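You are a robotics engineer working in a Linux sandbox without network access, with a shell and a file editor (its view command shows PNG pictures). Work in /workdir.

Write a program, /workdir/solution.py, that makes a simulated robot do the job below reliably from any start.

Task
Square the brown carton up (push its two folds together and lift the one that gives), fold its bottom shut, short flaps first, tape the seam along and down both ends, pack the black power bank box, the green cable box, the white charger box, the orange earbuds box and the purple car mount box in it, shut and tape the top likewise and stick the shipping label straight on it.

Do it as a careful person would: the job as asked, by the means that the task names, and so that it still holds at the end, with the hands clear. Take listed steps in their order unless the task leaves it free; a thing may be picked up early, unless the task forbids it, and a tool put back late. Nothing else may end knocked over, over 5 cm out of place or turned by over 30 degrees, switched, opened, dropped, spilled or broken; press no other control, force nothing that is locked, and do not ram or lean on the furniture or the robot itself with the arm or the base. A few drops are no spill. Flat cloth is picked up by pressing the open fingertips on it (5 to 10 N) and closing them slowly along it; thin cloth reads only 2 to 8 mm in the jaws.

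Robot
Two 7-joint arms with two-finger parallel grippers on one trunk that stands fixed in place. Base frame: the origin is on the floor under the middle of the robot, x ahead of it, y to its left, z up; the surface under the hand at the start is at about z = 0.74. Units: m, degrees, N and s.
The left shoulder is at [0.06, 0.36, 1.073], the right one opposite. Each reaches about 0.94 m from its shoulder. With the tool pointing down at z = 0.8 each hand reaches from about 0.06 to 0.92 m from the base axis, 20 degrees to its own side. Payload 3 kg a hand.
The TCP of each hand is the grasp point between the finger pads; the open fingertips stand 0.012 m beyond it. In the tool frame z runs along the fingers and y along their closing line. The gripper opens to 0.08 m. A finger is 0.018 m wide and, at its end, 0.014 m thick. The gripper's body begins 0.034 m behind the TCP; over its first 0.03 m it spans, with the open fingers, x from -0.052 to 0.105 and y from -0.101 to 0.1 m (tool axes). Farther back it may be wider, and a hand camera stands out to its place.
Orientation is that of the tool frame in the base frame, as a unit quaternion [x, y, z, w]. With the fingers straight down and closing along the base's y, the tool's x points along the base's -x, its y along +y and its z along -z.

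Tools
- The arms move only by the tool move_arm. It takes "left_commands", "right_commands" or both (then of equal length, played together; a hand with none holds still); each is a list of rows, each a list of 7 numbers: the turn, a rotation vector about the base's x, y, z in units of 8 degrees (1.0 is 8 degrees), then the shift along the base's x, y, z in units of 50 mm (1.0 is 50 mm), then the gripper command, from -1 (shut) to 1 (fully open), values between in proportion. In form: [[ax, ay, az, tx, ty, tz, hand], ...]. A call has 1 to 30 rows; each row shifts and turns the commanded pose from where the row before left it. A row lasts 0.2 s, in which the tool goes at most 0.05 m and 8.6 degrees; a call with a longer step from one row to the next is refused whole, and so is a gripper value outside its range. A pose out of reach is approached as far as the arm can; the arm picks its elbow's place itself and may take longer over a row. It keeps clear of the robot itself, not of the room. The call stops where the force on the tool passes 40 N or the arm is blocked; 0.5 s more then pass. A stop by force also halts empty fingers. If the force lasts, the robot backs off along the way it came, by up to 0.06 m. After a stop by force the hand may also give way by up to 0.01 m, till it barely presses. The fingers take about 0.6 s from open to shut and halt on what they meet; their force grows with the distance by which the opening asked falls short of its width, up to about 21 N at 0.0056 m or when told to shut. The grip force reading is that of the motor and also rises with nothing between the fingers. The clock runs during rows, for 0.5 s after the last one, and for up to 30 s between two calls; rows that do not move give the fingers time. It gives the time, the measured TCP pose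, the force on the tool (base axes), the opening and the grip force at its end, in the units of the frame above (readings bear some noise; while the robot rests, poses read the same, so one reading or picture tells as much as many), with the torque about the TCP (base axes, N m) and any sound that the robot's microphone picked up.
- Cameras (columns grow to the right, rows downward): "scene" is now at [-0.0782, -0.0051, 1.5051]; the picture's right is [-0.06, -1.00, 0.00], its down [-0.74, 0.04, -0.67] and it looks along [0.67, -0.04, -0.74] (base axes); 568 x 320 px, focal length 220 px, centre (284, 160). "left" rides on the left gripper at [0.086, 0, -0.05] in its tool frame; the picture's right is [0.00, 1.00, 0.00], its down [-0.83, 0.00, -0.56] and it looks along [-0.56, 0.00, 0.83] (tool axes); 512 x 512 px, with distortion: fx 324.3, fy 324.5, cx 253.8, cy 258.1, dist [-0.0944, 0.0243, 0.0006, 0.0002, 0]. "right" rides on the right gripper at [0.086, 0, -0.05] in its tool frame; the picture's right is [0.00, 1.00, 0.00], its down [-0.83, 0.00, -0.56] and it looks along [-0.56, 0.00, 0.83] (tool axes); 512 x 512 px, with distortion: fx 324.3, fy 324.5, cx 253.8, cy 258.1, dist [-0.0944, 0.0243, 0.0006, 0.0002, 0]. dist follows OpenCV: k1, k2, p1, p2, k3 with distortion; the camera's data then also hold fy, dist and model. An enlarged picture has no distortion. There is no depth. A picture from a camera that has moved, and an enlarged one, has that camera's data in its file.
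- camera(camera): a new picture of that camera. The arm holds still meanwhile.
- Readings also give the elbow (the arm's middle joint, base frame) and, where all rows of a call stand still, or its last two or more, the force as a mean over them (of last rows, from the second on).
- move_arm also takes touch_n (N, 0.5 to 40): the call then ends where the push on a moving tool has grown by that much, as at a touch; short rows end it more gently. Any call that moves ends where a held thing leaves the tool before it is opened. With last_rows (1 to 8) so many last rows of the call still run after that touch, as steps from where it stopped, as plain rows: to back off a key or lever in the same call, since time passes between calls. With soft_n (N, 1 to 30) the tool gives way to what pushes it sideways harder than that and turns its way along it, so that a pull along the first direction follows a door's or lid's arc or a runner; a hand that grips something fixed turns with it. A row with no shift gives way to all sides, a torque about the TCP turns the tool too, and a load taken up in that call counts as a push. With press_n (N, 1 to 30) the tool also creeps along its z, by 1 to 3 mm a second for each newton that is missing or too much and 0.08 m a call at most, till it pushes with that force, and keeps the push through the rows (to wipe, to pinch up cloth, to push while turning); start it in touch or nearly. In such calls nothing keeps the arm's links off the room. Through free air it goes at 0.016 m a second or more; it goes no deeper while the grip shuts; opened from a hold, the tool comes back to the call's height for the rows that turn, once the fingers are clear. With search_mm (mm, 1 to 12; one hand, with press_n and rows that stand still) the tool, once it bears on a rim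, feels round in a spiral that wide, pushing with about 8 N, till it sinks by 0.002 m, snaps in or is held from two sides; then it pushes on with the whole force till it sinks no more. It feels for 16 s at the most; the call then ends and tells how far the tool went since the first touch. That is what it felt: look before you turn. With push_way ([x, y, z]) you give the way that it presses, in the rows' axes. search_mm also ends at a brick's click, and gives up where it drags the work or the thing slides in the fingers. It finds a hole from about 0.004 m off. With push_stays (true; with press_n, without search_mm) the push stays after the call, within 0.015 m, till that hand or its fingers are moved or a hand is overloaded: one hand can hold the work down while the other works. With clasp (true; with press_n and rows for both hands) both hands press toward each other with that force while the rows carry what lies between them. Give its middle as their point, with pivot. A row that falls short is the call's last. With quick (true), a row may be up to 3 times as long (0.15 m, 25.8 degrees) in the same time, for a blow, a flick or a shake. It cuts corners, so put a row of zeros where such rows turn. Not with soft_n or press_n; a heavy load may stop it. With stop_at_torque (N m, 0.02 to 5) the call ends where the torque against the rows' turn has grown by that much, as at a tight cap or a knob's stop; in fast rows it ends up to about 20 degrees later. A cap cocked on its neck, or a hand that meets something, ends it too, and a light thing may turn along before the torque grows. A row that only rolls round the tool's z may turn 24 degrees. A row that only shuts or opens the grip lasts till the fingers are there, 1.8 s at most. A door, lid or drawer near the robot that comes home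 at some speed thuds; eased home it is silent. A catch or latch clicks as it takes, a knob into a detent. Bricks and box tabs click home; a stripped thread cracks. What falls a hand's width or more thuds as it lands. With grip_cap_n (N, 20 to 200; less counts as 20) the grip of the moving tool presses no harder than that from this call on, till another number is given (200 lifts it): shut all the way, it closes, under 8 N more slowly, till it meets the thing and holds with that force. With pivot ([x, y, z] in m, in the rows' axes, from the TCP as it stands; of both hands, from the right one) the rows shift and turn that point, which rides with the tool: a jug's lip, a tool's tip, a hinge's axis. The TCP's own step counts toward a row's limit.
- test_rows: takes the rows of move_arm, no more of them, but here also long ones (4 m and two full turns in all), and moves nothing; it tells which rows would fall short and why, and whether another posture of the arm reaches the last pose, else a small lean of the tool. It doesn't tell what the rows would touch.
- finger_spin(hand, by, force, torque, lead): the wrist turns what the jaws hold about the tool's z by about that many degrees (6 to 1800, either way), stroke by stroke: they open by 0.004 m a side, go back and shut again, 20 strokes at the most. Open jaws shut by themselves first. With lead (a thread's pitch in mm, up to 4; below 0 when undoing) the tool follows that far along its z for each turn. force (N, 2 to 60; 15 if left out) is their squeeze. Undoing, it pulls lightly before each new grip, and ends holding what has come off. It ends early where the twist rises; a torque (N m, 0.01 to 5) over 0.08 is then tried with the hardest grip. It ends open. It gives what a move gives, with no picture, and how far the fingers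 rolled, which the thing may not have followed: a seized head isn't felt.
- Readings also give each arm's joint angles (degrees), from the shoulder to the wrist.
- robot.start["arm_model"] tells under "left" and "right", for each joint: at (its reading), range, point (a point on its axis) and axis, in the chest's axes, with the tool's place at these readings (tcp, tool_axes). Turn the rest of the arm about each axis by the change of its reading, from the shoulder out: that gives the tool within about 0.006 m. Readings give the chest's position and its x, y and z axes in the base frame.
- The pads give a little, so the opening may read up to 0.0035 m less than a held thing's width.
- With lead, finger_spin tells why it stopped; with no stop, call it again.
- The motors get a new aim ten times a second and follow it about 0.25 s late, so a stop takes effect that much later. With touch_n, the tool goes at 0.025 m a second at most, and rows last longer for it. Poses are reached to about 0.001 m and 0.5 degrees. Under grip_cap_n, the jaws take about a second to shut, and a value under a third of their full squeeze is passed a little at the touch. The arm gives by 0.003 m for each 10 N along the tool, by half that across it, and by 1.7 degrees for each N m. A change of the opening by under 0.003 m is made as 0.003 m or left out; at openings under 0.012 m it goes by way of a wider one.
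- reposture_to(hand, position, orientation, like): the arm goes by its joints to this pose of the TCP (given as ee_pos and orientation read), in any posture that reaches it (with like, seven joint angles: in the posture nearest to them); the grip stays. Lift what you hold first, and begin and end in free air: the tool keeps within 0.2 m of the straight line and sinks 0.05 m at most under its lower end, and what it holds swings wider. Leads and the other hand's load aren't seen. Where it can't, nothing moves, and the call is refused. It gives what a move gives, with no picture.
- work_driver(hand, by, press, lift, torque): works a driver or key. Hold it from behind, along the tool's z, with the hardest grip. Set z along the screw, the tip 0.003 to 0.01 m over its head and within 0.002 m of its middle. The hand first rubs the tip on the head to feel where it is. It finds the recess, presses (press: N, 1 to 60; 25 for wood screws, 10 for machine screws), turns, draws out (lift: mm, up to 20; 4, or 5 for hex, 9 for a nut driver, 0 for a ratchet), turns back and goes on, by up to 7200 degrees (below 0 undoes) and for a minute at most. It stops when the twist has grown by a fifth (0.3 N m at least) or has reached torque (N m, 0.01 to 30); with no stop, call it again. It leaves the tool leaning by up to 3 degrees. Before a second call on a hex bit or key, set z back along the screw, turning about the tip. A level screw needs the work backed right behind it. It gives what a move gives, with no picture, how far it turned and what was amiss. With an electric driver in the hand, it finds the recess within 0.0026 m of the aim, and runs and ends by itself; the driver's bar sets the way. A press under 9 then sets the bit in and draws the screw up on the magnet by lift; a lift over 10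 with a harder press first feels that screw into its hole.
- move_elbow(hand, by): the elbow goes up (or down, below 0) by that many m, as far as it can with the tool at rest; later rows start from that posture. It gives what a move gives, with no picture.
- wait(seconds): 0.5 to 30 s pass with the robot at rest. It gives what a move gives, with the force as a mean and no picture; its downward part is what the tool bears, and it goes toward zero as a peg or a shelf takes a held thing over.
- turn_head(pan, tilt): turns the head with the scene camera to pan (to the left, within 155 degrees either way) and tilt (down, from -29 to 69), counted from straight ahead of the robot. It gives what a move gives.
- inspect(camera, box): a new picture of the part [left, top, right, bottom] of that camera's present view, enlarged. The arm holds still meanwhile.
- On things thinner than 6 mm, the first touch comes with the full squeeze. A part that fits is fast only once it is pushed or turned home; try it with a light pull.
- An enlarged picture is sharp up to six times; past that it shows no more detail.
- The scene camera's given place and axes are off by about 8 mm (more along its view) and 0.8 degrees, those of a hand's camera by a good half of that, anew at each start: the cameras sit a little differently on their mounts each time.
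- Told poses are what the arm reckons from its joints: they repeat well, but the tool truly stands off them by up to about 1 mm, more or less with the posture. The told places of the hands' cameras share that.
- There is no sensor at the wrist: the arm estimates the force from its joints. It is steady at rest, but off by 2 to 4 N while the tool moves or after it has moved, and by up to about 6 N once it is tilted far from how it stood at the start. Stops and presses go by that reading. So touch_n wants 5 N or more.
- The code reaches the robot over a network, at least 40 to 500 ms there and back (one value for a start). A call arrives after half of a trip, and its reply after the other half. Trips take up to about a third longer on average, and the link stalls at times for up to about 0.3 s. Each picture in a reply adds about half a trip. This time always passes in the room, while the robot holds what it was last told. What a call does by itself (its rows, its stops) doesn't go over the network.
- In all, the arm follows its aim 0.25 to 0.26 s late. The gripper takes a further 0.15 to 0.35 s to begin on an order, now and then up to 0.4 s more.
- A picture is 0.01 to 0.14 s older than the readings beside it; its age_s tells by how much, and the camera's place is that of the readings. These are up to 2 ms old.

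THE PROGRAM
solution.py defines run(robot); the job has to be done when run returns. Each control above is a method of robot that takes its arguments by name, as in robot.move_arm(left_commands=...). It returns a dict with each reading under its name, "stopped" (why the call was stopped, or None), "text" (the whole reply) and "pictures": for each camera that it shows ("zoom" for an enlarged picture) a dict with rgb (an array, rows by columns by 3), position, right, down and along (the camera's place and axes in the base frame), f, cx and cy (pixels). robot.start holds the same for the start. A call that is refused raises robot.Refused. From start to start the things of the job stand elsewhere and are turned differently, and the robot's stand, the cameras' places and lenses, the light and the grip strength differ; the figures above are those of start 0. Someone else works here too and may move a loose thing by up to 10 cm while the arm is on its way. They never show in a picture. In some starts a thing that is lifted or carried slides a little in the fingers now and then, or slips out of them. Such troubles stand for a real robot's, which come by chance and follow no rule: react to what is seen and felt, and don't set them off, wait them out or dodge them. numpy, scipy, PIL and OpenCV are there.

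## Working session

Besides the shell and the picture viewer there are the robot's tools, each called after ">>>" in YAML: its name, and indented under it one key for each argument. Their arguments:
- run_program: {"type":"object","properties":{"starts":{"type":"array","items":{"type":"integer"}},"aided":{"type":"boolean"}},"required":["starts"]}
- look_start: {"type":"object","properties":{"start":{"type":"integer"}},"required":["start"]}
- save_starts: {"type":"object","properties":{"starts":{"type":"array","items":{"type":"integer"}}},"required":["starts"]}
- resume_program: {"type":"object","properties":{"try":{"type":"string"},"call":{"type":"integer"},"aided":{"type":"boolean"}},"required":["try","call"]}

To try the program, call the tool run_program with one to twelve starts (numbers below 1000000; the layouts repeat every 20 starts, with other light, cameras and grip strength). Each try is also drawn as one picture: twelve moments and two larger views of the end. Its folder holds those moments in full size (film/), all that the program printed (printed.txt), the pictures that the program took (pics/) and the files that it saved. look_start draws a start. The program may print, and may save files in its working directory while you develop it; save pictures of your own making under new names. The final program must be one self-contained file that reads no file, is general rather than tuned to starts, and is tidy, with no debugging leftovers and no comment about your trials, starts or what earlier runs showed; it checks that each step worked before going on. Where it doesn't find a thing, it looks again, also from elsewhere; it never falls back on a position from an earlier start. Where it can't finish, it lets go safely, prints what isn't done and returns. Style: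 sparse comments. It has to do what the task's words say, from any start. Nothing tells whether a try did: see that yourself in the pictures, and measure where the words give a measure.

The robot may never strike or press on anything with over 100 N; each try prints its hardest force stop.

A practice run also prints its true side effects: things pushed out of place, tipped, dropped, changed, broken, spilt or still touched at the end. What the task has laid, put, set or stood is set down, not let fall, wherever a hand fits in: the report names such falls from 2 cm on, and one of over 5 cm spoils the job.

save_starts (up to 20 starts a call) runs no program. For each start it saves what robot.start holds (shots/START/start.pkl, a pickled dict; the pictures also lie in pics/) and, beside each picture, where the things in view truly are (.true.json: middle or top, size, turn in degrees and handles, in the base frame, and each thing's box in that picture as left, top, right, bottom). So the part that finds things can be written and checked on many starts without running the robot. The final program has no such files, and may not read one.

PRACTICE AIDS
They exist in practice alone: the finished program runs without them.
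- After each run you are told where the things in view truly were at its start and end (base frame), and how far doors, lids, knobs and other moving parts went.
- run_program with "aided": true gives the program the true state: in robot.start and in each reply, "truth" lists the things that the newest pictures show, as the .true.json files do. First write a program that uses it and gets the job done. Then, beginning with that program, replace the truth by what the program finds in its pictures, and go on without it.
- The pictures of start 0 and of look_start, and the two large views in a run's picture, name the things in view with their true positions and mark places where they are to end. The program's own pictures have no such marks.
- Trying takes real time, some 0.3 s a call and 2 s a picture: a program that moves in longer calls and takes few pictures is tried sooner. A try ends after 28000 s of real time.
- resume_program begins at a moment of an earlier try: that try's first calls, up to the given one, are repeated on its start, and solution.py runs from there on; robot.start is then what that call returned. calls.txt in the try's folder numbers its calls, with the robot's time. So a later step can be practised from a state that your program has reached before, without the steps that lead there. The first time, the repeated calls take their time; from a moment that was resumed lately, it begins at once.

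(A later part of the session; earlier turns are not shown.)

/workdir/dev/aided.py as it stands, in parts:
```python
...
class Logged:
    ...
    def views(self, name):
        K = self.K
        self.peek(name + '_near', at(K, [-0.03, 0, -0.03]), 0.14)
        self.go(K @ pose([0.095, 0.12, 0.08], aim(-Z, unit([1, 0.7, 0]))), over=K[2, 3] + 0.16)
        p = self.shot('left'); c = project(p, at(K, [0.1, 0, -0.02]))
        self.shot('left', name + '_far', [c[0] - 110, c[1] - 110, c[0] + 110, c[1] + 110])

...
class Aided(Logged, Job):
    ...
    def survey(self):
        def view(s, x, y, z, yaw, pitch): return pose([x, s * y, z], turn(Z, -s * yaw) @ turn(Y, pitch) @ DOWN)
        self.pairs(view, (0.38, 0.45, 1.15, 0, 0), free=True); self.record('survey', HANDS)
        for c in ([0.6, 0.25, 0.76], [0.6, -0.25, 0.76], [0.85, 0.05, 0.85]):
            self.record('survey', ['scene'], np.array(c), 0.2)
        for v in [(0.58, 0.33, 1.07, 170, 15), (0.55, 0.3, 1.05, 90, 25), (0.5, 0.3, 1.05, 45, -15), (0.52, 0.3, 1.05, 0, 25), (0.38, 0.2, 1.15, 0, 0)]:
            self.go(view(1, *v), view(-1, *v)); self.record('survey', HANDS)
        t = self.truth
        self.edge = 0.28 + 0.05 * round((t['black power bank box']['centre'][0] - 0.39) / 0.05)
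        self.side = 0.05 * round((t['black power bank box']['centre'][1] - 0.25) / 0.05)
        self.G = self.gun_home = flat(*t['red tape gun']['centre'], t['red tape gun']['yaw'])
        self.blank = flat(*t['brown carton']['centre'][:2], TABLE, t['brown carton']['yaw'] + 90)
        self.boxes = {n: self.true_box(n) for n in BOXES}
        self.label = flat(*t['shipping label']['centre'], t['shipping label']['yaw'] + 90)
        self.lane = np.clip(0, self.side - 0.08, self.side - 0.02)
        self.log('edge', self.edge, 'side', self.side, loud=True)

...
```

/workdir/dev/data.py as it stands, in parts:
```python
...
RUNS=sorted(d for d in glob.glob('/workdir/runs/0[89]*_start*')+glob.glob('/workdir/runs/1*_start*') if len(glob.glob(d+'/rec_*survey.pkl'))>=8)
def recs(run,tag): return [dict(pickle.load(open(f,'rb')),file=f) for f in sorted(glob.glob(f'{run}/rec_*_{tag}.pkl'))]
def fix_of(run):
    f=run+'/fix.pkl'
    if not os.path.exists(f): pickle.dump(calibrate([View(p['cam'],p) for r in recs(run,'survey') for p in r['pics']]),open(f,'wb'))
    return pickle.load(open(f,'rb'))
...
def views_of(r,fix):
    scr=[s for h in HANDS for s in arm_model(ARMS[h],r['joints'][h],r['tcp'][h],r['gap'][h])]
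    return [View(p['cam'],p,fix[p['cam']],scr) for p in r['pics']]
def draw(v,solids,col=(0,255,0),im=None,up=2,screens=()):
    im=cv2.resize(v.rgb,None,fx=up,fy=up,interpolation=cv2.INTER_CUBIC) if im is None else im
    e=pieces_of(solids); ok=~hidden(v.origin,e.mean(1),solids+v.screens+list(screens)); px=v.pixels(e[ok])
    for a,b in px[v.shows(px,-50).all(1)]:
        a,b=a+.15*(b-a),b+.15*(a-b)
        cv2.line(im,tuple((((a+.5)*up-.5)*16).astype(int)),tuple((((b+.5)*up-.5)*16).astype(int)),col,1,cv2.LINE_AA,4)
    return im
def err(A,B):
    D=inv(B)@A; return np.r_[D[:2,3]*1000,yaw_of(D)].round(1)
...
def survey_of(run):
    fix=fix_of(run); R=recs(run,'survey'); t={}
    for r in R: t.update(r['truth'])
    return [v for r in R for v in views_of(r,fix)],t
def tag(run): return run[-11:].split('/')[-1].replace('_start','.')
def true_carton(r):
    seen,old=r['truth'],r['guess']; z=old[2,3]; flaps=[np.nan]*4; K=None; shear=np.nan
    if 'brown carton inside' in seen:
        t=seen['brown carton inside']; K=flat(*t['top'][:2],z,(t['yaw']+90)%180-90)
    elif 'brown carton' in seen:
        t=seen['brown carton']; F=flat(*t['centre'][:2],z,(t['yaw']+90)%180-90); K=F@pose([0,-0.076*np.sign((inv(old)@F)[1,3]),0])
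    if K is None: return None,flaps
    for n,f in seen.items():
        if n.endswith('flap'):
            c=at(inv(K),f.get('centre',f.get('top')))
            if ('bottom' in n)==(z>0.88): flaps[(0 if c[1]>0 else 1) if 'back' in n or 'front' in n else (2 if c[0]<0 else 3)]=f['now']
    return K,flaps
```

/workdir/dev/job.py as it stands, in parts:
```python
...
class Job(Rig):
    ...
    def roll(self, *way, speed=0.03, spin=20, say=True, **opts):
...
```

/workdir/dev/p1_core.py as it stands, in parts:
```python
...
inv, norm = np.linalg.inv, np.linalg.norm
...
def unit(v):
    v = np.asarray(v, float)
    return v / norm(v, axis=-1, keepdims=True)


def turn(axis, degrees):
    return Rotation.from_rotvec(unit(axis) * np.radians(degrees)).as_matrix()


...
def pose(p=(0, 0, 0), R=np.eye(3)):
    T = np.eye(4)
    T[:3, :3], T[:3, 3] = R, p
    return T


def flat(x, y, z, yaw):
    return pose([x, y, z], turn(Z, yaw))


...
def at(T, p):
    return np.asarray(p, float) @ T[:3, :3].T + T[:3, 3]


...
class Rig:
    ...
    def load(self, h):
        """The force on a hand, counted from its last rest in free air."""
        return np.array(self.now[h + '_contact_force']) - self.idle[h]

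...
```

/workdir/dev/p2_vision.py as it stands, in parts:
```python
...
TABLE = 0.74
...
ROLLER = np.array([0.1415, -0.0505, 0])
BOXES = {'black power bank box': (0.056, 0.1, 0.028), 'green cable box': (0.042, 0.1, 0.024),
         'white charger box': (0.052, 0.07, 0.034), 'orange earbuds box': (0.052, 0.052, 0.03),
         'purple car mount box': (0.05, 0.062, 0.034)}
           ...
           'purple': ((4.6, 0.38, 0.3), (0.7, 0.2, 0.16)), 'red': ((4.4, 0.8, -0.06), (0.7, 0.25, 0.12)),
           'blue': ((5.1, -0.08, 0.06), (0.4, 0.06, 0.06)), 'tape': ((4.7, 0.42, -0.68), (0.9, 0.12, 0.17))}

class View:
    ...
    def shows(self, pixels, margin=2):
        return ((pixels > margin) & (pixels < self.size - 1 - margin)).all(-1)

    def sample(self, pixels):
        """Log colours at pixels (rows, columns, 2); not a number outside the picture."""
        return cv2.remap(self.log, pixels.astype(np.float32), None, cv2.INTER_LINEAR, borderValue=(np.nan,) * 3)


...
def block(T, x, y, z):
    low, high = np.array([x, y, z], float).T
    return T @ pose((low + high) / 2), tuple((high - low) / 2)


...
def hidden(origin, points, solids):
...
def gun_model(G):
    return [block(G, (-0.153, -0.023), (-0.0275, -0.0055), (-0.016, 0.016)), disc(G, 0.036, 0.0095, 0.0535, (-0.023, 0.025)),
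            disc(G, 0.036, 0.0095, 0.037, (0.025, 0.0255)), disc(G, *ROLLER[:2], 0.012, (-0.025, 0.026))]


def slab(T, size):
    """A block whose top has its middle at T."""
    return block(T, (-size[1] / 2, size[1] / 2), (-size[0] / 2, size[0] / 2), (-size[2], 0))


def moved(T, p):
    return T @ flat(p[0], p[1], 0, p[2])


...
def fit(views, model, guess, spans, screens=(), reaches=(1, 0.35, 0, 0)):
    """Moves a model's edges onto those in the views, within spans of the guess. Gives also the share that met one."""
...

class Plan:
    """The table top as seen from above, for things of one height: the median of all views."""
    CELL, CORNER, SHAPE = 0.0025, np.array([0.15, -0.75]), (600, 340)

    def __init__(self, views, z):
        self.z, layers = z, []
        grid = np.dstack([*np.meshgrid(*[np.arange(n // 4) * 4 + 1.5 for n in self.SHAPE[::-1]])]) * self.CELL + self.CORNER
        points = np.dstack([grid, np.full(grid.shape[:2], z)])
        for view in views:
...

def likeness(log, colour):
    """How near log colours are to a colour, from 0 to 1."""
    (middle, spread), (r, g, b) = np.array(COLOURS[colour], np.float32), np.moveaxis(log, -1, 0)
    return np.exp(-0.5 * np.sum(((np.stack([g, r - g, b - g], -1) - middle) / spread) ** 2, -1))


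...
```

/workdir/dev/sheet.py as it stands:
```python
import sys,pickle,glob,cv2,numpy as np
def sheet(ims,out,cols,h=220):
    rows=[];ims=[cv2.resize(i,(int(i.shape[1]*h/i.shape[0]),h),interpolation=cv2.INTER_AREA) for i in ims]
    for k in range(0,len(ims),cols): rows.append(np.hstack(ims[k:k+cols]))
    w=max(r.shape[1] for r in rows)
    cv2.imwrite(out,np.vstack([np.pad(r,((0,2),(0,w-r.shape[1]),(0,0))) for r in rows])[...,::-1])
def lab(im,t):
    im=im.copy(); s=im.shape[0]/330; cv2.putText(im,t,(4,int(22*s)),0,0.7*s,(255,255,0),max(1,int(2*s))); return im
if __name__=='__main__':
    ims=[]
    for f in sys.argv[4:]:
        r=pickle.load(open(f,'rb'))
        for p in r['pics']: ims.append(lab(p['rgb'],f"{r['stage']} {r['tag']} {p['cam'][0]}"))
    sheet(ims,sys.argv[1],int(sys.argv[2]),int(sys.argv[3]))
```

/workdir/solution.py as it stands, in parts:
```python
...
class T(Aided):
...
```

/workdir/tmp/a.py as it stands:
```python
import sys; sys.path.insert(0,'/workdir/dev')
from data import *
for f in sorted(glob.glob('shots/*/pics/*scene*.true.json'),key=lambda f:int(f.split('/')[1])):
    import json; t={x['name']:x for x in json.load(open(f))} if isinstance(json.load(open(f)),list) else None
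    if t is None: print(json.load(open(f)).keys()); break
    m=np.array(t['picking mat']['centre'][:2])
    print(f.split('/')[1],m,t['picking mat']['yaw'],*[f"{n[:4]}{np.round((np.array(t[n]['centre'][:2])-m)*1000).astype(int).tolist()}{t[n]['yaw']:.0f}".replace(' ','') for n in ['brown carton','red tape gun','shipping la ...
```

```bash
cd /workdir; cat > tmp/b.py <<'E'
import sys; sys.path.insert(0,'/workdir/dev')
from data import *
run='/workdir/runs/090_start21'
ims=[]
for f in ['rec_085_gun','rec_092_heldgun','rec_104_heldgun','rec_114_heldgun','rec_134_heldgun','rec_154_gun','rec_189_box','rec_194_heldbox','rec_205_carton','rec_269_carton','rec_387_label','rec_392_label','rec_400_heldlabel','rec_433_stucklabel']:
    r=pickle.load(open(f'{run}/{f}.pkl','rb'))
    for p in r['pics']: ims.append(lab(p['rgb'],f"{r['stage']} {r['tag']} {p['cam'][0]}"))
sheet(ims,'tmp/m.png',6,230)
E
python tmp/b.py
```

```text
(no output)
```

View /workdir/tmp/m.png

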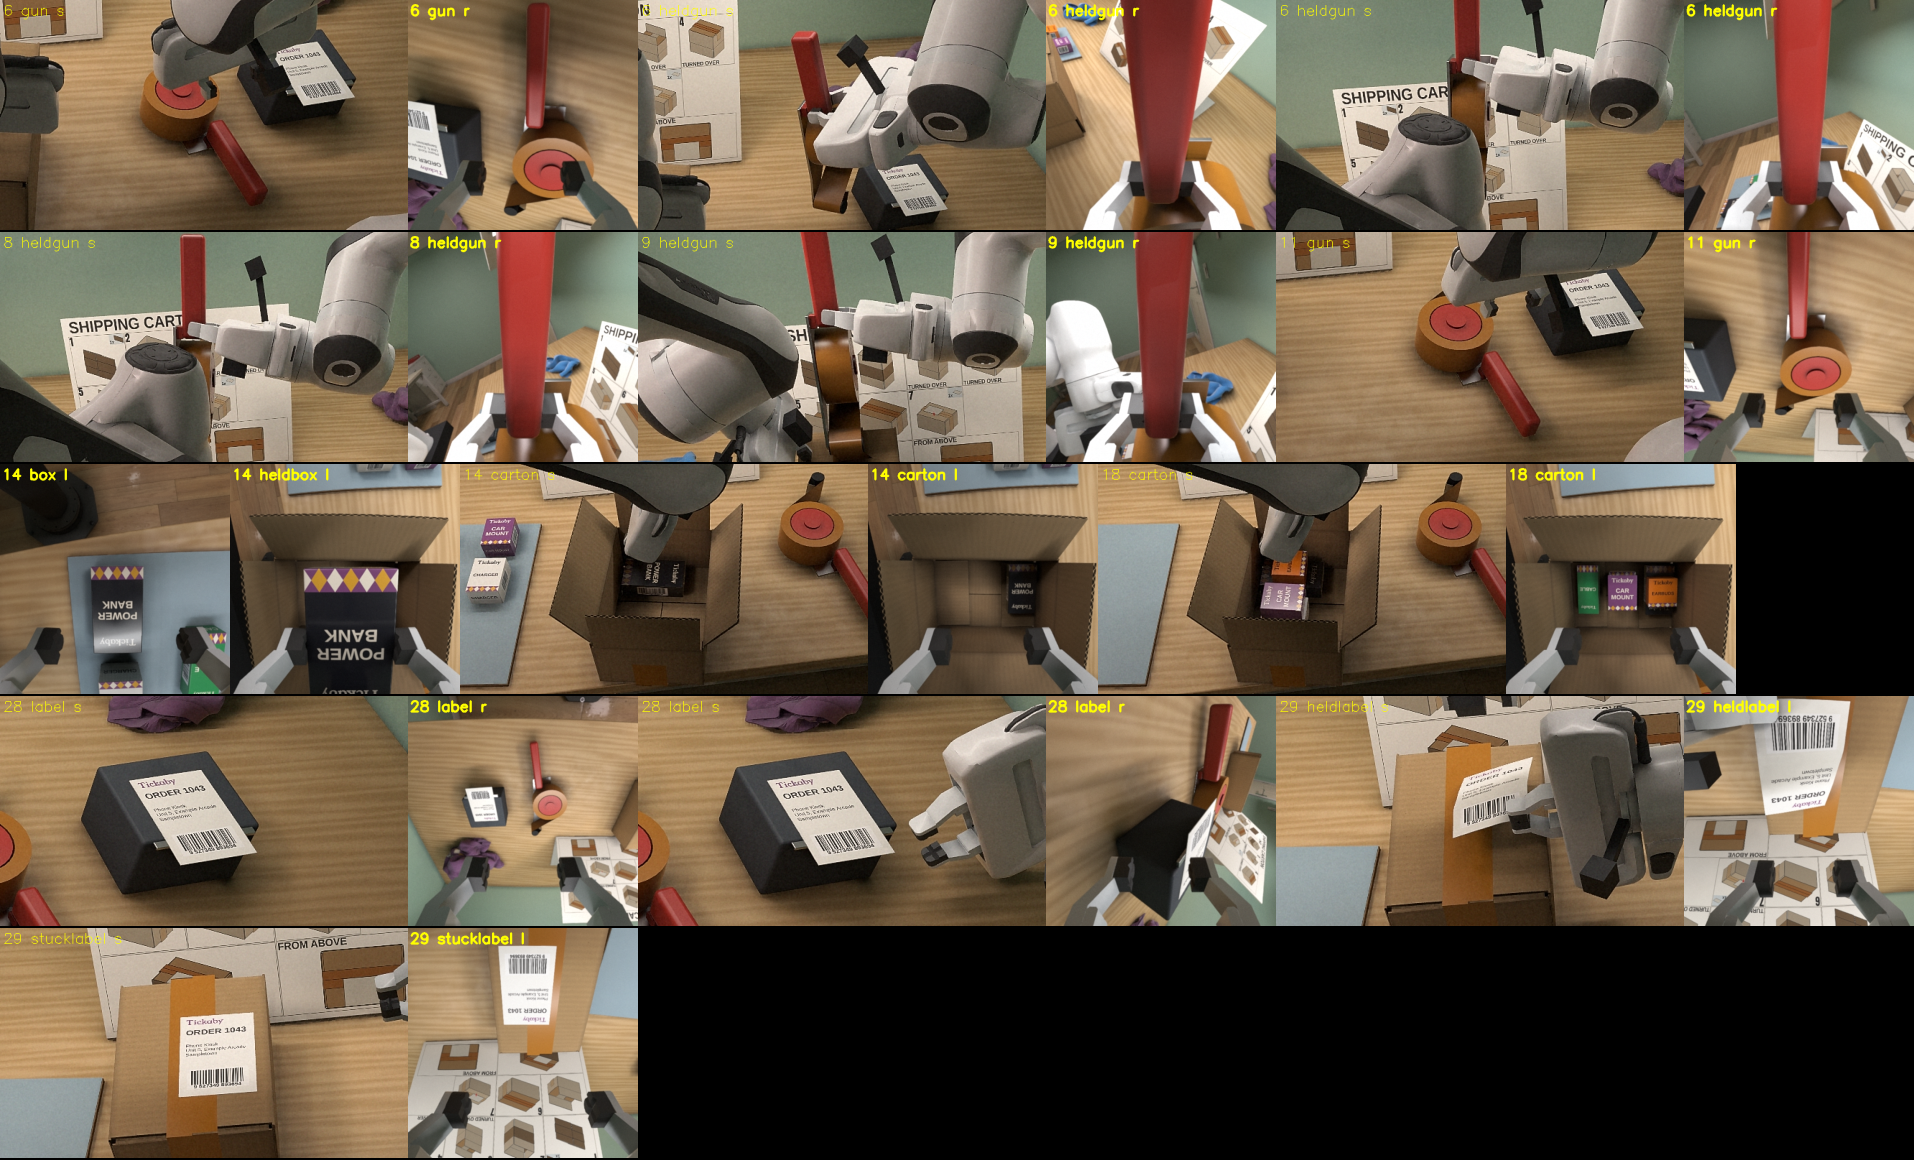

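```bash
cd /workdir; sed -i "s/t={x\['name'\]:x for x in json.load(open(f))} if isinstance(json.load(open(f)),list) else None/t={x['name']:x for x in json.load(open(f))['things']}/" tmp/a.py; python tmp/a.py | cut -c1-260; grep -h "label \[" runs/090_start*/log.txt; grep -h "label off" runs/090_start*/log.txt
```

```text
0 [0.591 0.306] -90.0 brow[-49,-260]-91 ship[-13,-808]-92 blac[-100,-56]-92 gree[-15,55]-92 whit[18,-55]-90 oran[100,55]-90 purp[115,-55]-88
1 [0.527 0.31 ] -97.0 brow[29,-295]-108 red[3,-645]10 ship[27,-812]-86 blac[-106,-43]-99 gree[-9,56]-99 whit[11,-57]-97 oran[106,42]-97 purp[108,-69]-95
   label [-0.003 -0.027  0.002] -0.1 0
   label [-0.005 -0.027  0.002] -0.3 0
   label [-0.004 -0.026  0.002] -0.1 0
   label [-0.004 -0.024  0.002] -0.1 0
   label off [-0.002 -0.002  0.032] 0.8810112052193274 24
   label off [-0.001 -0.002  0.033] -0.2793657019321713 23
   label off [-0.    -0.001  0.033] -0.14795286847383357 23
   label off [-0.002 -0.002  0.031] -0.10735058428201887 24Traceback (most recent call last):
  File "/workdir/tmp/a.py", line 6, in <module>
    m=np.array(t['picking mat']['centre'][:2])
               ~^^^^^^^^^^^^^^^
KeyError: 'picking mat'
```

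```bash
cd /workdir; cat > tmp/b.py <<'E'
import sys; sys.path.insert(0,'/workdir/dev')
from data import *
from collections import defaultdict
def true_gun(r):
    t=r['truth']['red tape gun']; T=r['tcp']['right']
    c,h=np.array(t['centre']),np.array(t['handles'][0]); v=T[:3,1]
    u=unit(c-h-0.0164*v)
    for _ in range(3):
        v=unit(v-u*(u@v)); u=unit(c-h-0.0164*v)
    v=unit(v-u*(u@v)); G=pose(c,np.column_stack([u,v,np.cross(u,v)])); return G,inv(G)@T
S=defaultdict(list); ims=[]
for run in sorted(glob.glob('/workdir/runs/090*')):
  fix=fix_of(run); cnt=defaultdict(int)
  for r in recs(run,'heldgun'):
    V=views_of(r,fix); T=r['tcp']['right']; G,g=true_gun(r)
    st=r['stage']%16; cnt[r['stage']]+=1
    def place(p): return T@inv(pose([p[1],-.0165,p[2]],turn(Z,-p[3])@turn(Y,-p[0])@DOWN))
    model=lambda p: gun_model(place(p))
    p,share=max((fit(V,model,[d,r['held'][0],r['held'][2],0],[8,.008,.005,1.5]) for d in (-12,0,12)),key=lambda f:f[1])
    e=(at(inv(G),at(place(p),ROLLER))-ROLLER)*1000
    S[st,min(cnt[r['stage']],2)].append([share,*e,p[0]-np.degrees(np.arcsin(g[0,2])),(p[1]-g[0,3])*1000,(p[2]-g[2,3])*1000,p[3]])
    if 'start21' in run and r['stage']<10: ims+=[draw(v,model(p)) for v in V]
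for k in sorted(S):
    a=np.array(S[k]); print(k,len(a),'share',a[:,0].min().round(2),a[:,0].max().round(2),'mean',a[:,1:].mean(0).round(1),'sd',a[:,1:].std(0).round(1),'max',np.abs(a[:,1:4]).max(0).round(1))
sheet(ims,'tmp/m.png',4,340)
E
python tmp/b.py
```

```text
(6, 1) 14 share 0.55 0.66 mean [ 0.2 -1.6 -0.4 -0.5 -0.3  1.9  0.2] sd [1.8 1.8 1.4 0.4 1.6 1.4 0.4] max [5.7 4.2 2.4]
(6, 2) 28 share 0.56 0.74 mean [-0.1 -1.6 -1.2  0.1 -0.1  0.8  0.2] sd [1.2 1.8 1.6 0.7 1.2 1.9 0.5] max [2.4 5.  4.8]
(8, 1) 13 share 0.61 0.76 mean [-1.  -2.4 -1.8  0.4  0.5  0.5  0.1] sd [1.3 2.2 3.1 0.7 1.4 1.2 0.6] max [2.7 5.7 8.1]
(9, 1) 13 share 0.69 0.85 mean [-0.8 -1.5 -1.3  0.3  0.6  0.2  0.2] sd [1.4 2.3 1.  0.3 1.2 0.5 0.7] max [3.8 5.2 2.8]
```

View /workdir/tmp/m.png

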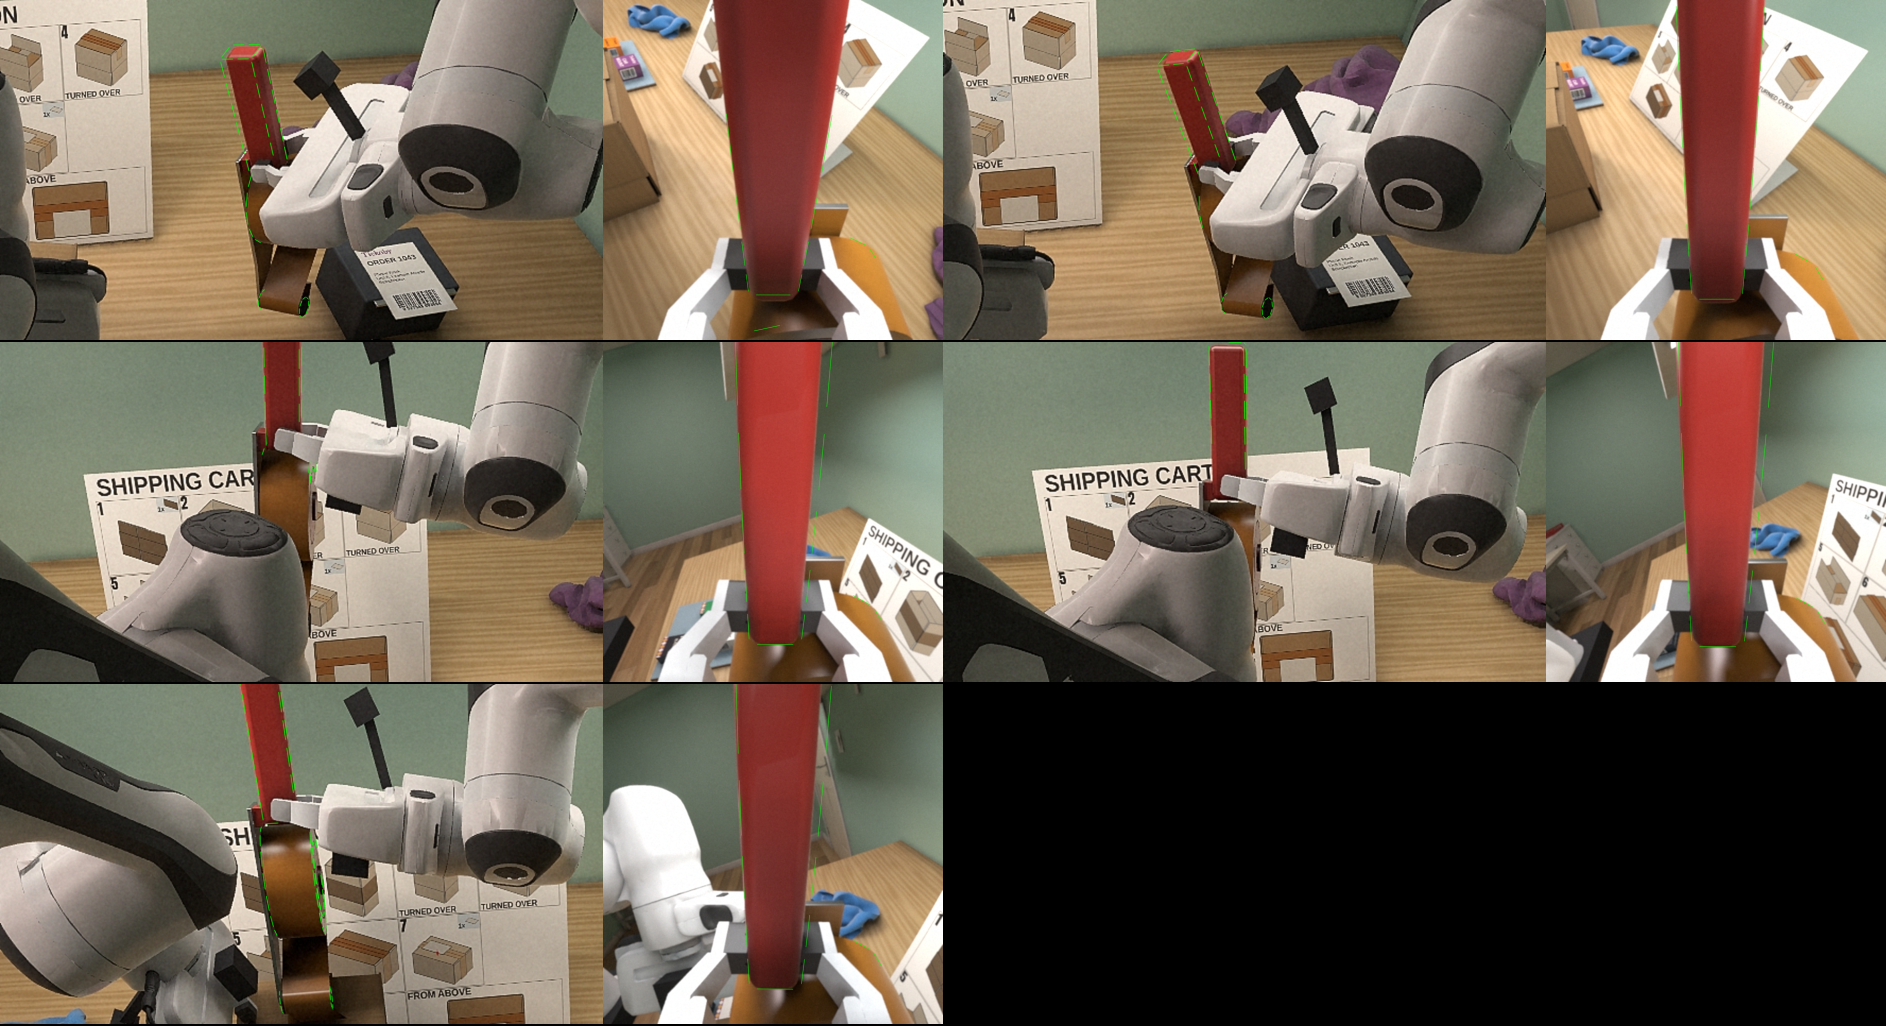

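```bash
cd /workdir; cat > tmp/b.py <<'E'
import sys; sys.path.insert(0,'/workdir/dev')
from data import *
from collections import defaultdict
def true_gun(r):
    t=r['truth']['red tape gun']; T=r['tcp']['right']
    c,h=np.array(t['centre']),np.array(t['handles'][0]); v=T[:3,1]
    u=unit(c-h-0.0164*v)
    for _ in range(3):
        v=unit(v-u*(u@v)); u=unit(c-h-0.0164*v)
    v=unit(v-u*(u@v)); G=pose(c,np.column_stack([u,v,np.cross(u,v)])); return G,inv(G)@T
D=[]
for run in sorted(glob.glob('/workdir/runs/090*')):
  fix=fix_of(run)
  for r in recs(run,'heldgun'): D.append((r,views_of(r,fix),*true_gun(r)))
for sh,sv,sw,tw in [(0,0,0,1.5),(0,.002,0,1.5),(.0005,.002,.001,1.5),(.0005,.002,.001,.7),(.001,.002,.0015,.7)]:
  def gm(G): return [block(G,(-0.153+sh,-0.023-sh),(-0.0275+sh,-0.0055-sh),(-0.016+sw,0.016-sw))]+gun_model(G)[1:]
  a=[]
  for r,V,G,g in D:
    T=r['tcp']['right']
    def place(p): return T@inv(pose([p[1],-.0165+p[4],p[2]],turn(Z,-p[3])@turn(Y,-p[0])@DOWN))
    model=lambda p: gm(place(p))
    p,share=max((fit(V,model,[d,-.036,.006,0,0],[8,.008,.005,tw,sv+1e-6]) for d in (-12,0,12)),key=lambda f:f[1])
    p[3:]=0
    e=(at(inv(G),at(place(p),ROLLER))-ROLLER)*1000
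    a.append([share,*e,p[0]-np.degrees(np.arcsin(g[0,2])),(p[1]-g[0,3])*1000,(p[2]-g[2,3])*1000])
  a=np.array(a); print(sh,sv,sw,tw,'share',a[:,0].min().round(2),a[:,0].mean().round(2),'mean',a[:,1:].mean(0).round(1),'sd',a[:,1:].std(0).round(1),'max',np.abs(a[:,1:4]).max(0).round(1))
E
python tmp/b.py
```

```text
0 0 0 1.5 share 0.55 0.67 mean [-0.2 -2.2 -1.5  0.2 -0.2  0.9] sd [1.3 1.2 1.8 0.7 1.3 1.6] max [3.2 4.9 6.2]
0 0.002 0 1.5 share 0.56 0.69 mean [-0.2 -2.2 -1.3  0.2 -0.2  0.7] sd [1.4 1.2 1.7 0.7 1.4 1.6] max [3.7 4.9 6.3]
0.0005 0.002 0.001 1.5 share 0.62 0.72 mean [ 0.1 -2.2 -1.6  0.3 -0.5  0.7] sd [1.3 1.2 2.1 0.6 1.3 0.9] max [2.9 4.8 7.8]
0.0005 0.002 0.001 0.7 share 0.58 0.71 mean [-0.3 -2.2 -1.2  0.2 -0.1  0.6] sd [1.1 1.2 1.9 0.6 1.  0.9] max [2.7 4.9 7.6]
0.001 0.002 0.0015 0.7 share 0.68 0.76 mean [-0.6 -2.2 -1.3  0.5  0.2 -0.2] sd [1.2 1.2 2.2 0.7 1.2 1. ] max [3.1 4.9 9.3]
```

```bash
cd /workdir; cat > tmp/a.py <<'E'
import sys; sys.path.insert(0,'/workdir/dev')
from data import *
import json
for k in range(20):
    t={}
    for f in glob.glob(f'shots/{k}/pics/*.true.json'): t.update({x['name']:x for x in json.load(open(f))['things']})
    if 'picking mat' not in t: 
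        m=np.array(t['white charger box']['centre'][:2])-[.018,-.055]; y='?'
    else: m=np.array(t['picking mat']['centre'][:2]); y=t['picking mat']['yaw']
    print(k,m,y,*[f"{n[:4]}{np.round((np.array(t[n]['centre'][:2])-m)*1000).astype(int).tolist()}{t[n]['yaw']:.0f}".replace(' ','') for n in ['brown carton','red tape gun','shipping label','leaflet',*BOXES] if n in t])
E
python tmp/a.py | cut -c1-220
```

```text
0 [0.591 0.306] -90.0 brow[-49,-260]-91 ship[-13,-808]-92 blac[-100,-56]-92 gree[-15,55]-92 whit[18,-55]-90 oran[100,55]-90 purp[115,-55]-88
1 [0.527 0.31 ] -97.0 brow[29,-295]-108 red[3,-645]10 ship[27,-812]-86 blac[-106,-43]-99 gree[-9,56]-99 whit[11,-57]-97 oran[106,42]-97 purp[108,-69]-95
2 [0.635 0.405] ? brow[-30,-265]-90 ship[-11,-800]-90 blac[-100,-55]-92 gree[-15,55]-92 whit[18,-55]-90 oran[100,55]-90 purp[115,-55]-88
3 [0.583 0.251] -88.0 brow[26,-281]-91 red[13,-622]13 ship[15,-802]-96 blac[-98,-59]-90 gree[-17,54]-90 whit[20,-54]-88 oran[98,58]-88 purp[117,-51]-86
4 [0.685 0.405] ? brow[-30,-265]-90 red[-5,-640]10 ship[-11,-800]-90 blac[-100,-55]-92 gree[-15,55]-92 whit[18,-55]-90 oran[100,55]-90 purp[115,-55]-88
5 [0.542 0.303] -94.0 brow[-66,-290]-89 red[-19,-621]6 ship[-34,-800]-89 leaf[298,-338]-90 blac[-104,-48]-96 gree[-11,55]-96 whit[14,-57]-94 oran[104,47]-94 purp[111,-64]-92
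6 [0.688 0.407] ? brow[-81,-253]-84 ship[5,-810]-85 blac[-100,-53]-93 gree[-12,56]-93 whit[18,-55]-91 oran[103,53]-91 purp[115,-57]-89
7 [0.63  0.306] -95.0 brow[-29,-263]-86 red[9,-607]8 ship[-7,-808]-92 blac[-105,-45]-97 gree[-10,56]-97 whit[12,-57]-95 oran[105,45]-95 purp[109,-66]-93
8 [0.581 0.306] -97.0 brow[-65,-294]-88 red[12,-638]11 ship[-7,-801]-90 leaf[309,-341]-90 blac[-106,-42]-99 gree[-8,56]-99 whit[11,-57]-97 oran[106,41]-97 purp[107,-70]-95
9 [0.584 0.454] ? brow[-31,-279]-111 red[-16,-648]5 ship[-27,-809]-83 blac[-100,-61]-89 gree[-20,53]-89 whit[18,-55]-87 oran[95,59]-87 purp[115,-50]-85
10 [0.522 0.304] -85.0 brow[-21,-288]-105 red[9,-639]7 ship[-3,-807]-92 blac[-95,-63]-87 gree[-20,54]-87 whit[23,-53]-85 oran[95,63]-85 purp[119,-45]-83
11 [0.635 0.355] -90.0 brow[-30,-265]-90 ship[-11,-800]-90 blac[-100,-55]-92 gree[-15,55]-92 whit[18,-55]-90 oran[100,55]-90 purp[115,-55]-88
12 [0.544 0.353] ? brow[-77,-265]-93 red[-21,-615]8 ship[25,-804]-86 leaf[296,-338]-90 blac[-100,-56]-92 gree[-15,55]-92 whit[18,-55]-90 oran[100,56]-90 purp[115,-54]-88
13 [0.485 0.305] -90.0 red[0,-624]8 ship[-1,-801]-92 leaf[305,-340]-90 blac[-100,-55]-92 gree[-15,55]-92 whit[18,-55]-90 oran[100,55]-90 purp[115,-55]-88
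14 [0.58 0.45] -92.0 brow[-42,-258]-106 ship[-18,-808]-82 leaf[310,-335]-90 blac[-102,-52]-94 gree[-14,55]-94 whit[16,-55]-92 oran[101,52]-92 purp[113,-58]-90
15 [0.635 0.455] ? brow[-40,-263]-89 red[-2,-631]8 ship[-11,-800]-90 blac[-100,-55]-92 gree[-15,55]-92 whit[18,-55]-90 oran[100,55]-90 purp[115,-55]-88
16 [0.485 0.305] ? brow[-30,-265]-90 ship[-11,-800]-90 blac[-100,-55]-92 gree[-15,55]-92 whit[18,-55]-90 oran[100,55]-90 purp[115,-55]-88
17 [0.498 0.307] -92.0 brow[-97,-282]-65 red[1,-615]12 ship[-19,-814]-83 leaf[292,-342]-90 blac[-101,-51]-94 gree[-13,56]-94 whit[17,-55]-92 oran[102,52]-92 purp[114,-58]-90
18 [0.69  0.308] -88.0 brow[8,-265]-81 red[1,-618]8 ship[-16,-803]-90 blac[-98,-58]-90 gree[-16,54]-90 whit[20,-55]-88 oran[99,58]-88 purp[117,-52]-86
19 [0.53  0.306] -89.0 brow[-46,-285]-81 red[9,-611]11 ship[-30,-808]-88 blac[-99,-57]-91 gree[-16,55]-91 whit[19,-54]-89 oran[99,57]-89 purp[116,-53]-87
```

```bash
cd /workdir; python - <<'E'
import re
s=open('dev/p2_vision.py').read()
s=s.replace("block(G, (-0.153, -0.023), (-0.0275, -0.0055), (-0.016, 0.016))","block(G, (-0.1525, -0.0235), (-0.027, -0.006), (-0.015, 0.015))")
a=s.index('class Plan:'); b=s.index('def likeness')
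s=s[:a]+'''def search(views, model, guess, spans, rings=1, screens=()):
    """The best fit from a grid of guesses over the first two parameters."""
    grid = np.array(list(product(range(-rings, rings + 1), repeat=2))) @ np.diag(spans)[:2] * 1.25
    p, _ = max((fit(views, model, guess + offset, spans, screens) for offset in grid), key=lambda f: f[1])
    return fit(views, model, p, spans, screens, (0.35, 0, 0))


class Plan:
    """A part of the table as seen from above, for things of one height: the median of all views."""
    CELL = 0.0025

    def __init__(self, views, z, xs, ys):
        self.z, self.corner, layers = z, np.array([xs[0], ys[0]]), []
        coarse = [int(np.ptp(r) / self.CELL / 4) + 1 for r in (xs, ys)]
        grid = np.dstack(np.meshgrid(*[np.arange(n) * 4 + 1.5 for n in coarse])) * self.CELL + self.corner
        points = np.dstack([grid, np.full(grid.shape[:2], z)])
        for view in views:
            pixels = view.pixels(points).astype(np.float32)
            pixels[hidden(view.origin, points.reshape(-1, 3), view.screens).reshape(grid.shape[:2])] = np.nan
            layers.append(view.sample(np.nan_to_num(cv2.resize(pixels, None, fx=4, fy=4), nan=-9)))
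        layers = np.sort(layers, 0)
        count = np.sum(~np.isnan(layers), 0)[None]
        self.log = sum(np.take_along_axis(layers, k // 2, 0)[0] for k in (count - 1, count)) / 2

    @staticmethod
    def edges(image, axis, along):
        """How plain an edge is that lies across that axis, over a stretch of along."""
        rise = np.nan_to_num(np.roll(image, 1, axis) - np.roll(image, -1, axis))[..., :3]
        rise = cv2.transform(cv2.blur(rise, np.minimum(along, 9)) ** 2, np.ones((1, 3)))
        return cv2.blur(cv2.dilate(rise / (rise + 0.1 ** 2), None), along)

    def front(self):
        """The x of the plainest edge that runs from side to side."""
        rise = norm(np.nan_to_num(self.log[:, 4:] - self.log[:, :-4]), axis=-1)
        return self.corner[0] + self.CELL * (2 + np.argmax(np.percentile(rise, 35, axis=0)))

    def find(self, size, yaws, colour, keep=3):
        """The likeliest poses of a rectangle, by its edges and its colour."""
        (w, l), whole, found = np.rint(np.array(size[:2]) / self.CELL).astype(int), np.array(self.log.shape[1::-1]), []
        image = np.dstack([self.log, np.nan_to_num(likeness(self.log, colour))])
        for yaw in yaws:
            R = turn(Z, yaw)[:2, :2]
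            box = np.ceil(abs(R.T) @ whole).astype(int)
            M = np.c_[R, whole / 2 - R @ box / 2]
            turned = cv2.warpAffine(image, M, box, flags=cv2.INTER_LINEAR | cv2.WARP_INVERSE_MAP, borderValue=(np.nan,) * 3 + (0,))
            inside, around = (cv2.boxFilter(turned[..., 3], -1, (l + k, w + k), normalize=False) for k in (0, 8))
            score = 4 * (inside / (l * w) - (around - inside) / (8 * (l + w + 8)))
            for axis, along, half in ((1, (1, w), l // 2), (0, (l, 1), w // 2)):
                side = self.edges(turned, axis, along)
                score += np.roll(side, half, axis) + np.roll(side, -half, axis)
            _, best, _, spot = cv2.minMaxLoc(score)
            found.append((best, yaw, M @ [*spot, 1] * self.CELL + self.corner))
        return [flat(*xy, self.z, yaw) for _, yaw, xy in sorted(found, key=lambda f: -f[0])[:keep]]


'''+s[b:]
s=s.replace("'blue': ((5.1,","'brown': ((4.5, 0.3, -0.4), (0.5, 0.12, 0.15)), 'blue': ((5.1,")
open('dev/p2_vision.py','w').write(s)
E
cat > tmp/a.py <<'E'
import sys; sys.path.insert(0,'/workdir/dev')
from data import *
ims=[]
for run in RUNS:
    V,t=survey_of(run); t0=time.time()
    P=Plan(V,TABLE,(.15,.7),(-.4,.5)); edge=P.front()
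    c=t['brown carton']; C=flat(*c['centre'][:2],.75,c['yaw']+90)
    def col(T,pts):
        o=[]
        for v in V:
            p=at(T,pts); px=v.pixels(p); ok=v.shows(px)&~hidden(v.origin,p,v.screens)
            if ok.sum()>3: o.append(np.median(v.sample(px[ok][None])[0],0))
        r,g,b=np.median(o,0); return np.round([g,r-g,b-g],2)
    g=np.array([[x,y,0] for x in np.linspace(-.1,.1,5) for y in np.linspace(-.22,.08,5)])
    print(tag(run),round(edge,3),round(t['black power bank box']['centre'][0]-edge,3),'blank',col(C,g),'table',col(flat(edge+.2,C[1,3]-.45,.74,0),g*[1.5,.1,1]+[0,.15,0]),round(time.time()-t0,1))
E
python tmp/a.py
```

```text
087.20 0.382 0.108 blank [ 4.77  0.24 -0.29] table [ 4.92  0.25 -0.28] 0.2
087.23 0.382 0.102 blank [ 4.92  0.21 -0.31] table [ 5.    0.28 -0.29] 0.2
087.24 0.48 0.105 blank [ 4.95  0.21 -0.29] table [ 5.05  0.21 -0.27] 0.2
087.29 0.382 0.101 blank [ 4.91  0.24 -0.31] table [ 5.04  0.21 -0.29] 0.2
087.35 0.432 0.103 blank [ 4.97  0.24 -0.3 ] table [ 5.04  0.25 -0.25] 0.2
087.38 0.483 0.109 blank [ 5.13  0.21 -0.28] table [ 5.17  0.28 -0.26] 0.2
088.23 0.382 0.102 blank [ 4.92  0.21 -0.33] table [ 4.99  0.28 -0.29] 0.2
088.29 0.382 0.101 blank [ 4.91  0.23 -0.31] table [ 5.03  0.22 -0.28] 0.2
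088.35 0.432 0.103 blank [ 4.97  0.24 -0.31] table [ 5.04  0.25 -0.26] 0.2
088.38 0.483 0.109 blank [ 5.12  0.21 -0.29] table [ 5.16  0.28 -0.26] 0.2
090.21 0.332 0.088 blank [ 4.88  0.2  -0.29] table [ 5.09  0.22 -0.27] 0.2
090.22 0.43 0.105 blank [ 4.98  0.23 -0.3 ] table [ 5.09  0.27 -0.26] 0.2
090.25 0.332 0.105 blank [ 4.76  0.25 -0.28] table [ 4.92  0.27 -0.28] 0.2
090.26 0.483 0.105 blank [ 4.86  0.22 -0.31] table [ 5.04  0.21 -0.29] 0.2
090.27 0.432 0.093 blank [ 4.81  0.25 -0.31] table [ 4.95  0.35 -0.37] 0.2
090.30 0.332 0.094 blank [ 4.87  0.19 -0.27] table [ 5.13  0.17 -0.25] 0.2
090.31 0.43 0.105 blank [ 4.94  0.25 -0.33] table [ 5.1   0.28 -0.35] 0.2
090.32 0.16 0.284 blank [ 4.73  0.23 -0.34] table [ 4.75  0.23 -0.31] 0.2
090.43 0.38 0.105 blank [ 5.04  0.23 -0.3 ] table [ 5.12  0.28 -0.29] 0.2
090.44 0.483 0.102 blank [ 4.79  0.23 -0.27] table [ 4.97  0.24 -0.29] 0.2
090.55 0.432 0.103 blank [ 5.03  0.2  -0.3 ] table [ 5.14  0.21 -0.27] 0.2
090.57 0.282 0.115 blank [ 4.83  0.26 -0.32] table [ 4.86  0.38 -0.34] 0.2
```

```bash
cd /workdir; sed -i "s/'brown': ((4.5, 0.3, -0.4), (0.5, 0.12, 0.15))/'brown': ((4.9, 0.23, -0.3), (0.4, 0.08, 0.09))/" dev/p2_vision.py; cat > tmp/a.py <<'E'
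import sys; sys.path.insert(0,'/workdir/dev')
from data import *
def find(V,z,xs,ys,size,yaws,colour,model,spans,offsets=(np.eye(4),)):
    best=(None,0)
    for c in Plan(V,z,xs,ys).find(size,yaws,colour,2):
        for o in offsets:
            p,share=search(V,lambda p: model(moved(c@o,p)),np.zeros(3),spans,0)
            if share>best[1]: best=(moved(c@o,p),share)
    return best
for run in RUNS[::1]:
    if '088' in run: continue
    V,t=survey_of(run); t0=time.time(); o=[tag(run)]
    M,s=find(V,.748,(.2,1),(0,.75),(.23,.33),range(-21,22,3),'blue',lambda T:[slab(T,(.23,.33,.008))],[.01,.01,3])
    m=t.get('picking mat'); o+=['mat',err(M,flat(*m['centre'],m['yaw']+90)) if m else '',round(s,2)]
    edge=Plan(V,TABLE,(M[0,3]-.33,M[0,3]-.14),(-.45,.5)).front(); o+=[round(edge,3)]
    C,s=find(V,.749,(edge-.08,edge+.45),(M[1,3]-.68,M[1,3]-.05),(.37,.253),range(-36,37,3),'brown',blank_model,[.012,.012,3],[pose([0,.075,-.009])])
    c=t['brown carton']; o+=['blank',err(C,flat(*c['centre'][:2],0,c['yaw']+90)),round(s,2)]
    G,s=find(V,.785,(edge-.05,edge+.45),(-.7,M[1,3]-.35),(.022,.13),range(-90,90,5),'red',gun_model,[.012,.008,4],[pose(R=turn(Z,a))@pose([.088,.0165,-.016]) for a in (0,180)])
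    c=t['red tape gun']; o+=['gun',err(G,flat(*c['centre'],c['yaw'])),round(s,2)]
    L,s=find(V,.8155,(edge,edge+.4),(-.75,G[1,3]),(.076,.114),range(-40,41,4),'white',lambda T:[slab(T,(.076,.114,0))],[.008,.008,3])
    c=t['shipping label']; o+=['label',err(L,flat(*c['centre'],c['yaw']+90)),round(s,2)]
    print(*o,round(time.time()-t0,1))
E
python tmp/a.py
```

```text
087.20 mat [ 0.  -1.5 -0. ] 0.78 0.381 blank [-1.1 -1.1 -0.3] 0.59 gun [-0.9 -1.3  0.3] 0.79 label [ 0.1 -0.9 -0.5] 0.89 2.6
087.23 mat [ 0.5 -0.9 -0.1] 0.77 0.384 blank [ 0.3 -0.7  0.2] 0.62 gun [ 0.6 -1.6  0.7] 0.81 label [ 1.2 -0.5  0. ] 0.94 2.4
087.24 mat [ 0.6  0.9 -0.2] 0.78 0.481 blank [-1.   0.5 -0. ] 0.59 gun [-0.3 -0.1  0.6] 0.75 label [ 0.6  0.1 -0. ] 0.83 2.6
087.29 mat [ 0.7 -1.8  0.1] 0.76 0.382 blank [-0.4 -1.6  0. ] 0.55 gun [-0.4 -2.   0. ] 0.77 label [ 0.1 -1.3 -0.3] 0.88 2.6
087.35 mat [ 1.1 -0.6  0.2] 0.77 0.431 blank [ 0.3  0.2 -0.2] 0.6 gun [ 1.1 -0.1 -0.1] 0.8 label [1.5 0.8 0.1] 0.92 2.6
087.38 mat [ 0.6 -0.2 -0.3] 0.78 0.483 blank [-0.4  1.4 -0.1] 0.65 gun [0.3 1.3 0.1] 0.81 label [-0.7  2.  -0.2] 0.93 2.6
090.21 mat [-1.8 -0.7  0.2] 0.72 0.333 blank [-1.3  0.1  0.2] 0.58 gun [-1.  -0.6  0.4] 0.78 label [-0.6  0.2 -0. ] 0.9 2.5
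090.22 mat [0.1 0.3 0.2] 0.76 0.43 blank [-0.9  1.2 -0.3] 0.61 gun [-1.7  0.8  0.3] 0.78 label [-1.6  2.   0. ] 0.9 2.6
090.25 mat [-0.1 -0.6 -0.2] 0.74 0.334 blank [ 0.2 -0.3 -0. ] 0.56 gun [-0.8 -0.8 -0.1] 0.78 label [ 0.9  0.4 -0.4] 0.92 2.5
090.26 mat [ 1.5  0.3 -0.2] 0.78 0.48 blank [ 0.5  0.3 -0.3] 0.57 gun [ 0.8 -0.2  0.5] 0.8 label [0.2 0.8 0.3] 0.9 2.6
090.27 mat [ 0.5 -0.7 -0.5] 0.76 0.433 blank [ 0.1 -0.1 -0.3] 0.61 gun [ 0.8 -0.7  0.3] 0.8 label [ 0.8  0.6 -0.1] 0.91 2.5
090.30 mat [ 1.  -0.5 -0.1] 0.76 0.333 blank [-0.3  0.8  0.1] 0.59 gun [-1.  -1.2  0. ] 0.78 label [-0.8 -0.4 -0.1] 0.92 2.5
090.31 mat [ 0.1  0.6 -0. ] 0.78 0.433 blank [-1.2  0.4 -0.1] 0.63 gun [-1.1  0.1  0.2] 0.79 label [-0.7  0.9 -0.1] 0.93 2.6
090.32 mat [-2.8 -1.4  0.2] 0.69 0.329 blank [-1.9 -0.7  0.2] 0.58 gun [-2.7 -1.3  0.1] 0.76 label [-1.1 -1.1 -0.4] 0.89 2.6
090.43 mat [-1.6  0.5  0.1] 0.75 0.381 blank [-1.4 -0.4  0.2] 0.6 gun [-1.3 -1.1  0.8] 0.78 label [-0.2 -0.3  0.1] 0.85 2.6
090.44 mat [0.3 0.3 0.1] 0.8 0.48 blank [-1.   0.2 -0.4] 0.63 gun [ 0.6 -0.5  0.2] 0.81 label [-0.8  0.7 -0.1] 0.93 2.7
090.55 mat [ 1.7  0.4 -0.1] 0.78 0.432 blank [-0.2  1.4 -0.2] 0.55 gun [-0.   0.8  0.1] 0.79 label [ 0.4  1.  -0. ] 0.89 2.7
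090.57 mat [-0.1 -1.3  0.2] 0.73 0.283 blank [ 0.6 -0.9 -0.1] 0.59 gun [-0. -1. -0.] 0.79 label [ 1.3 -0.8 -0.1] 0.95 2.5
```

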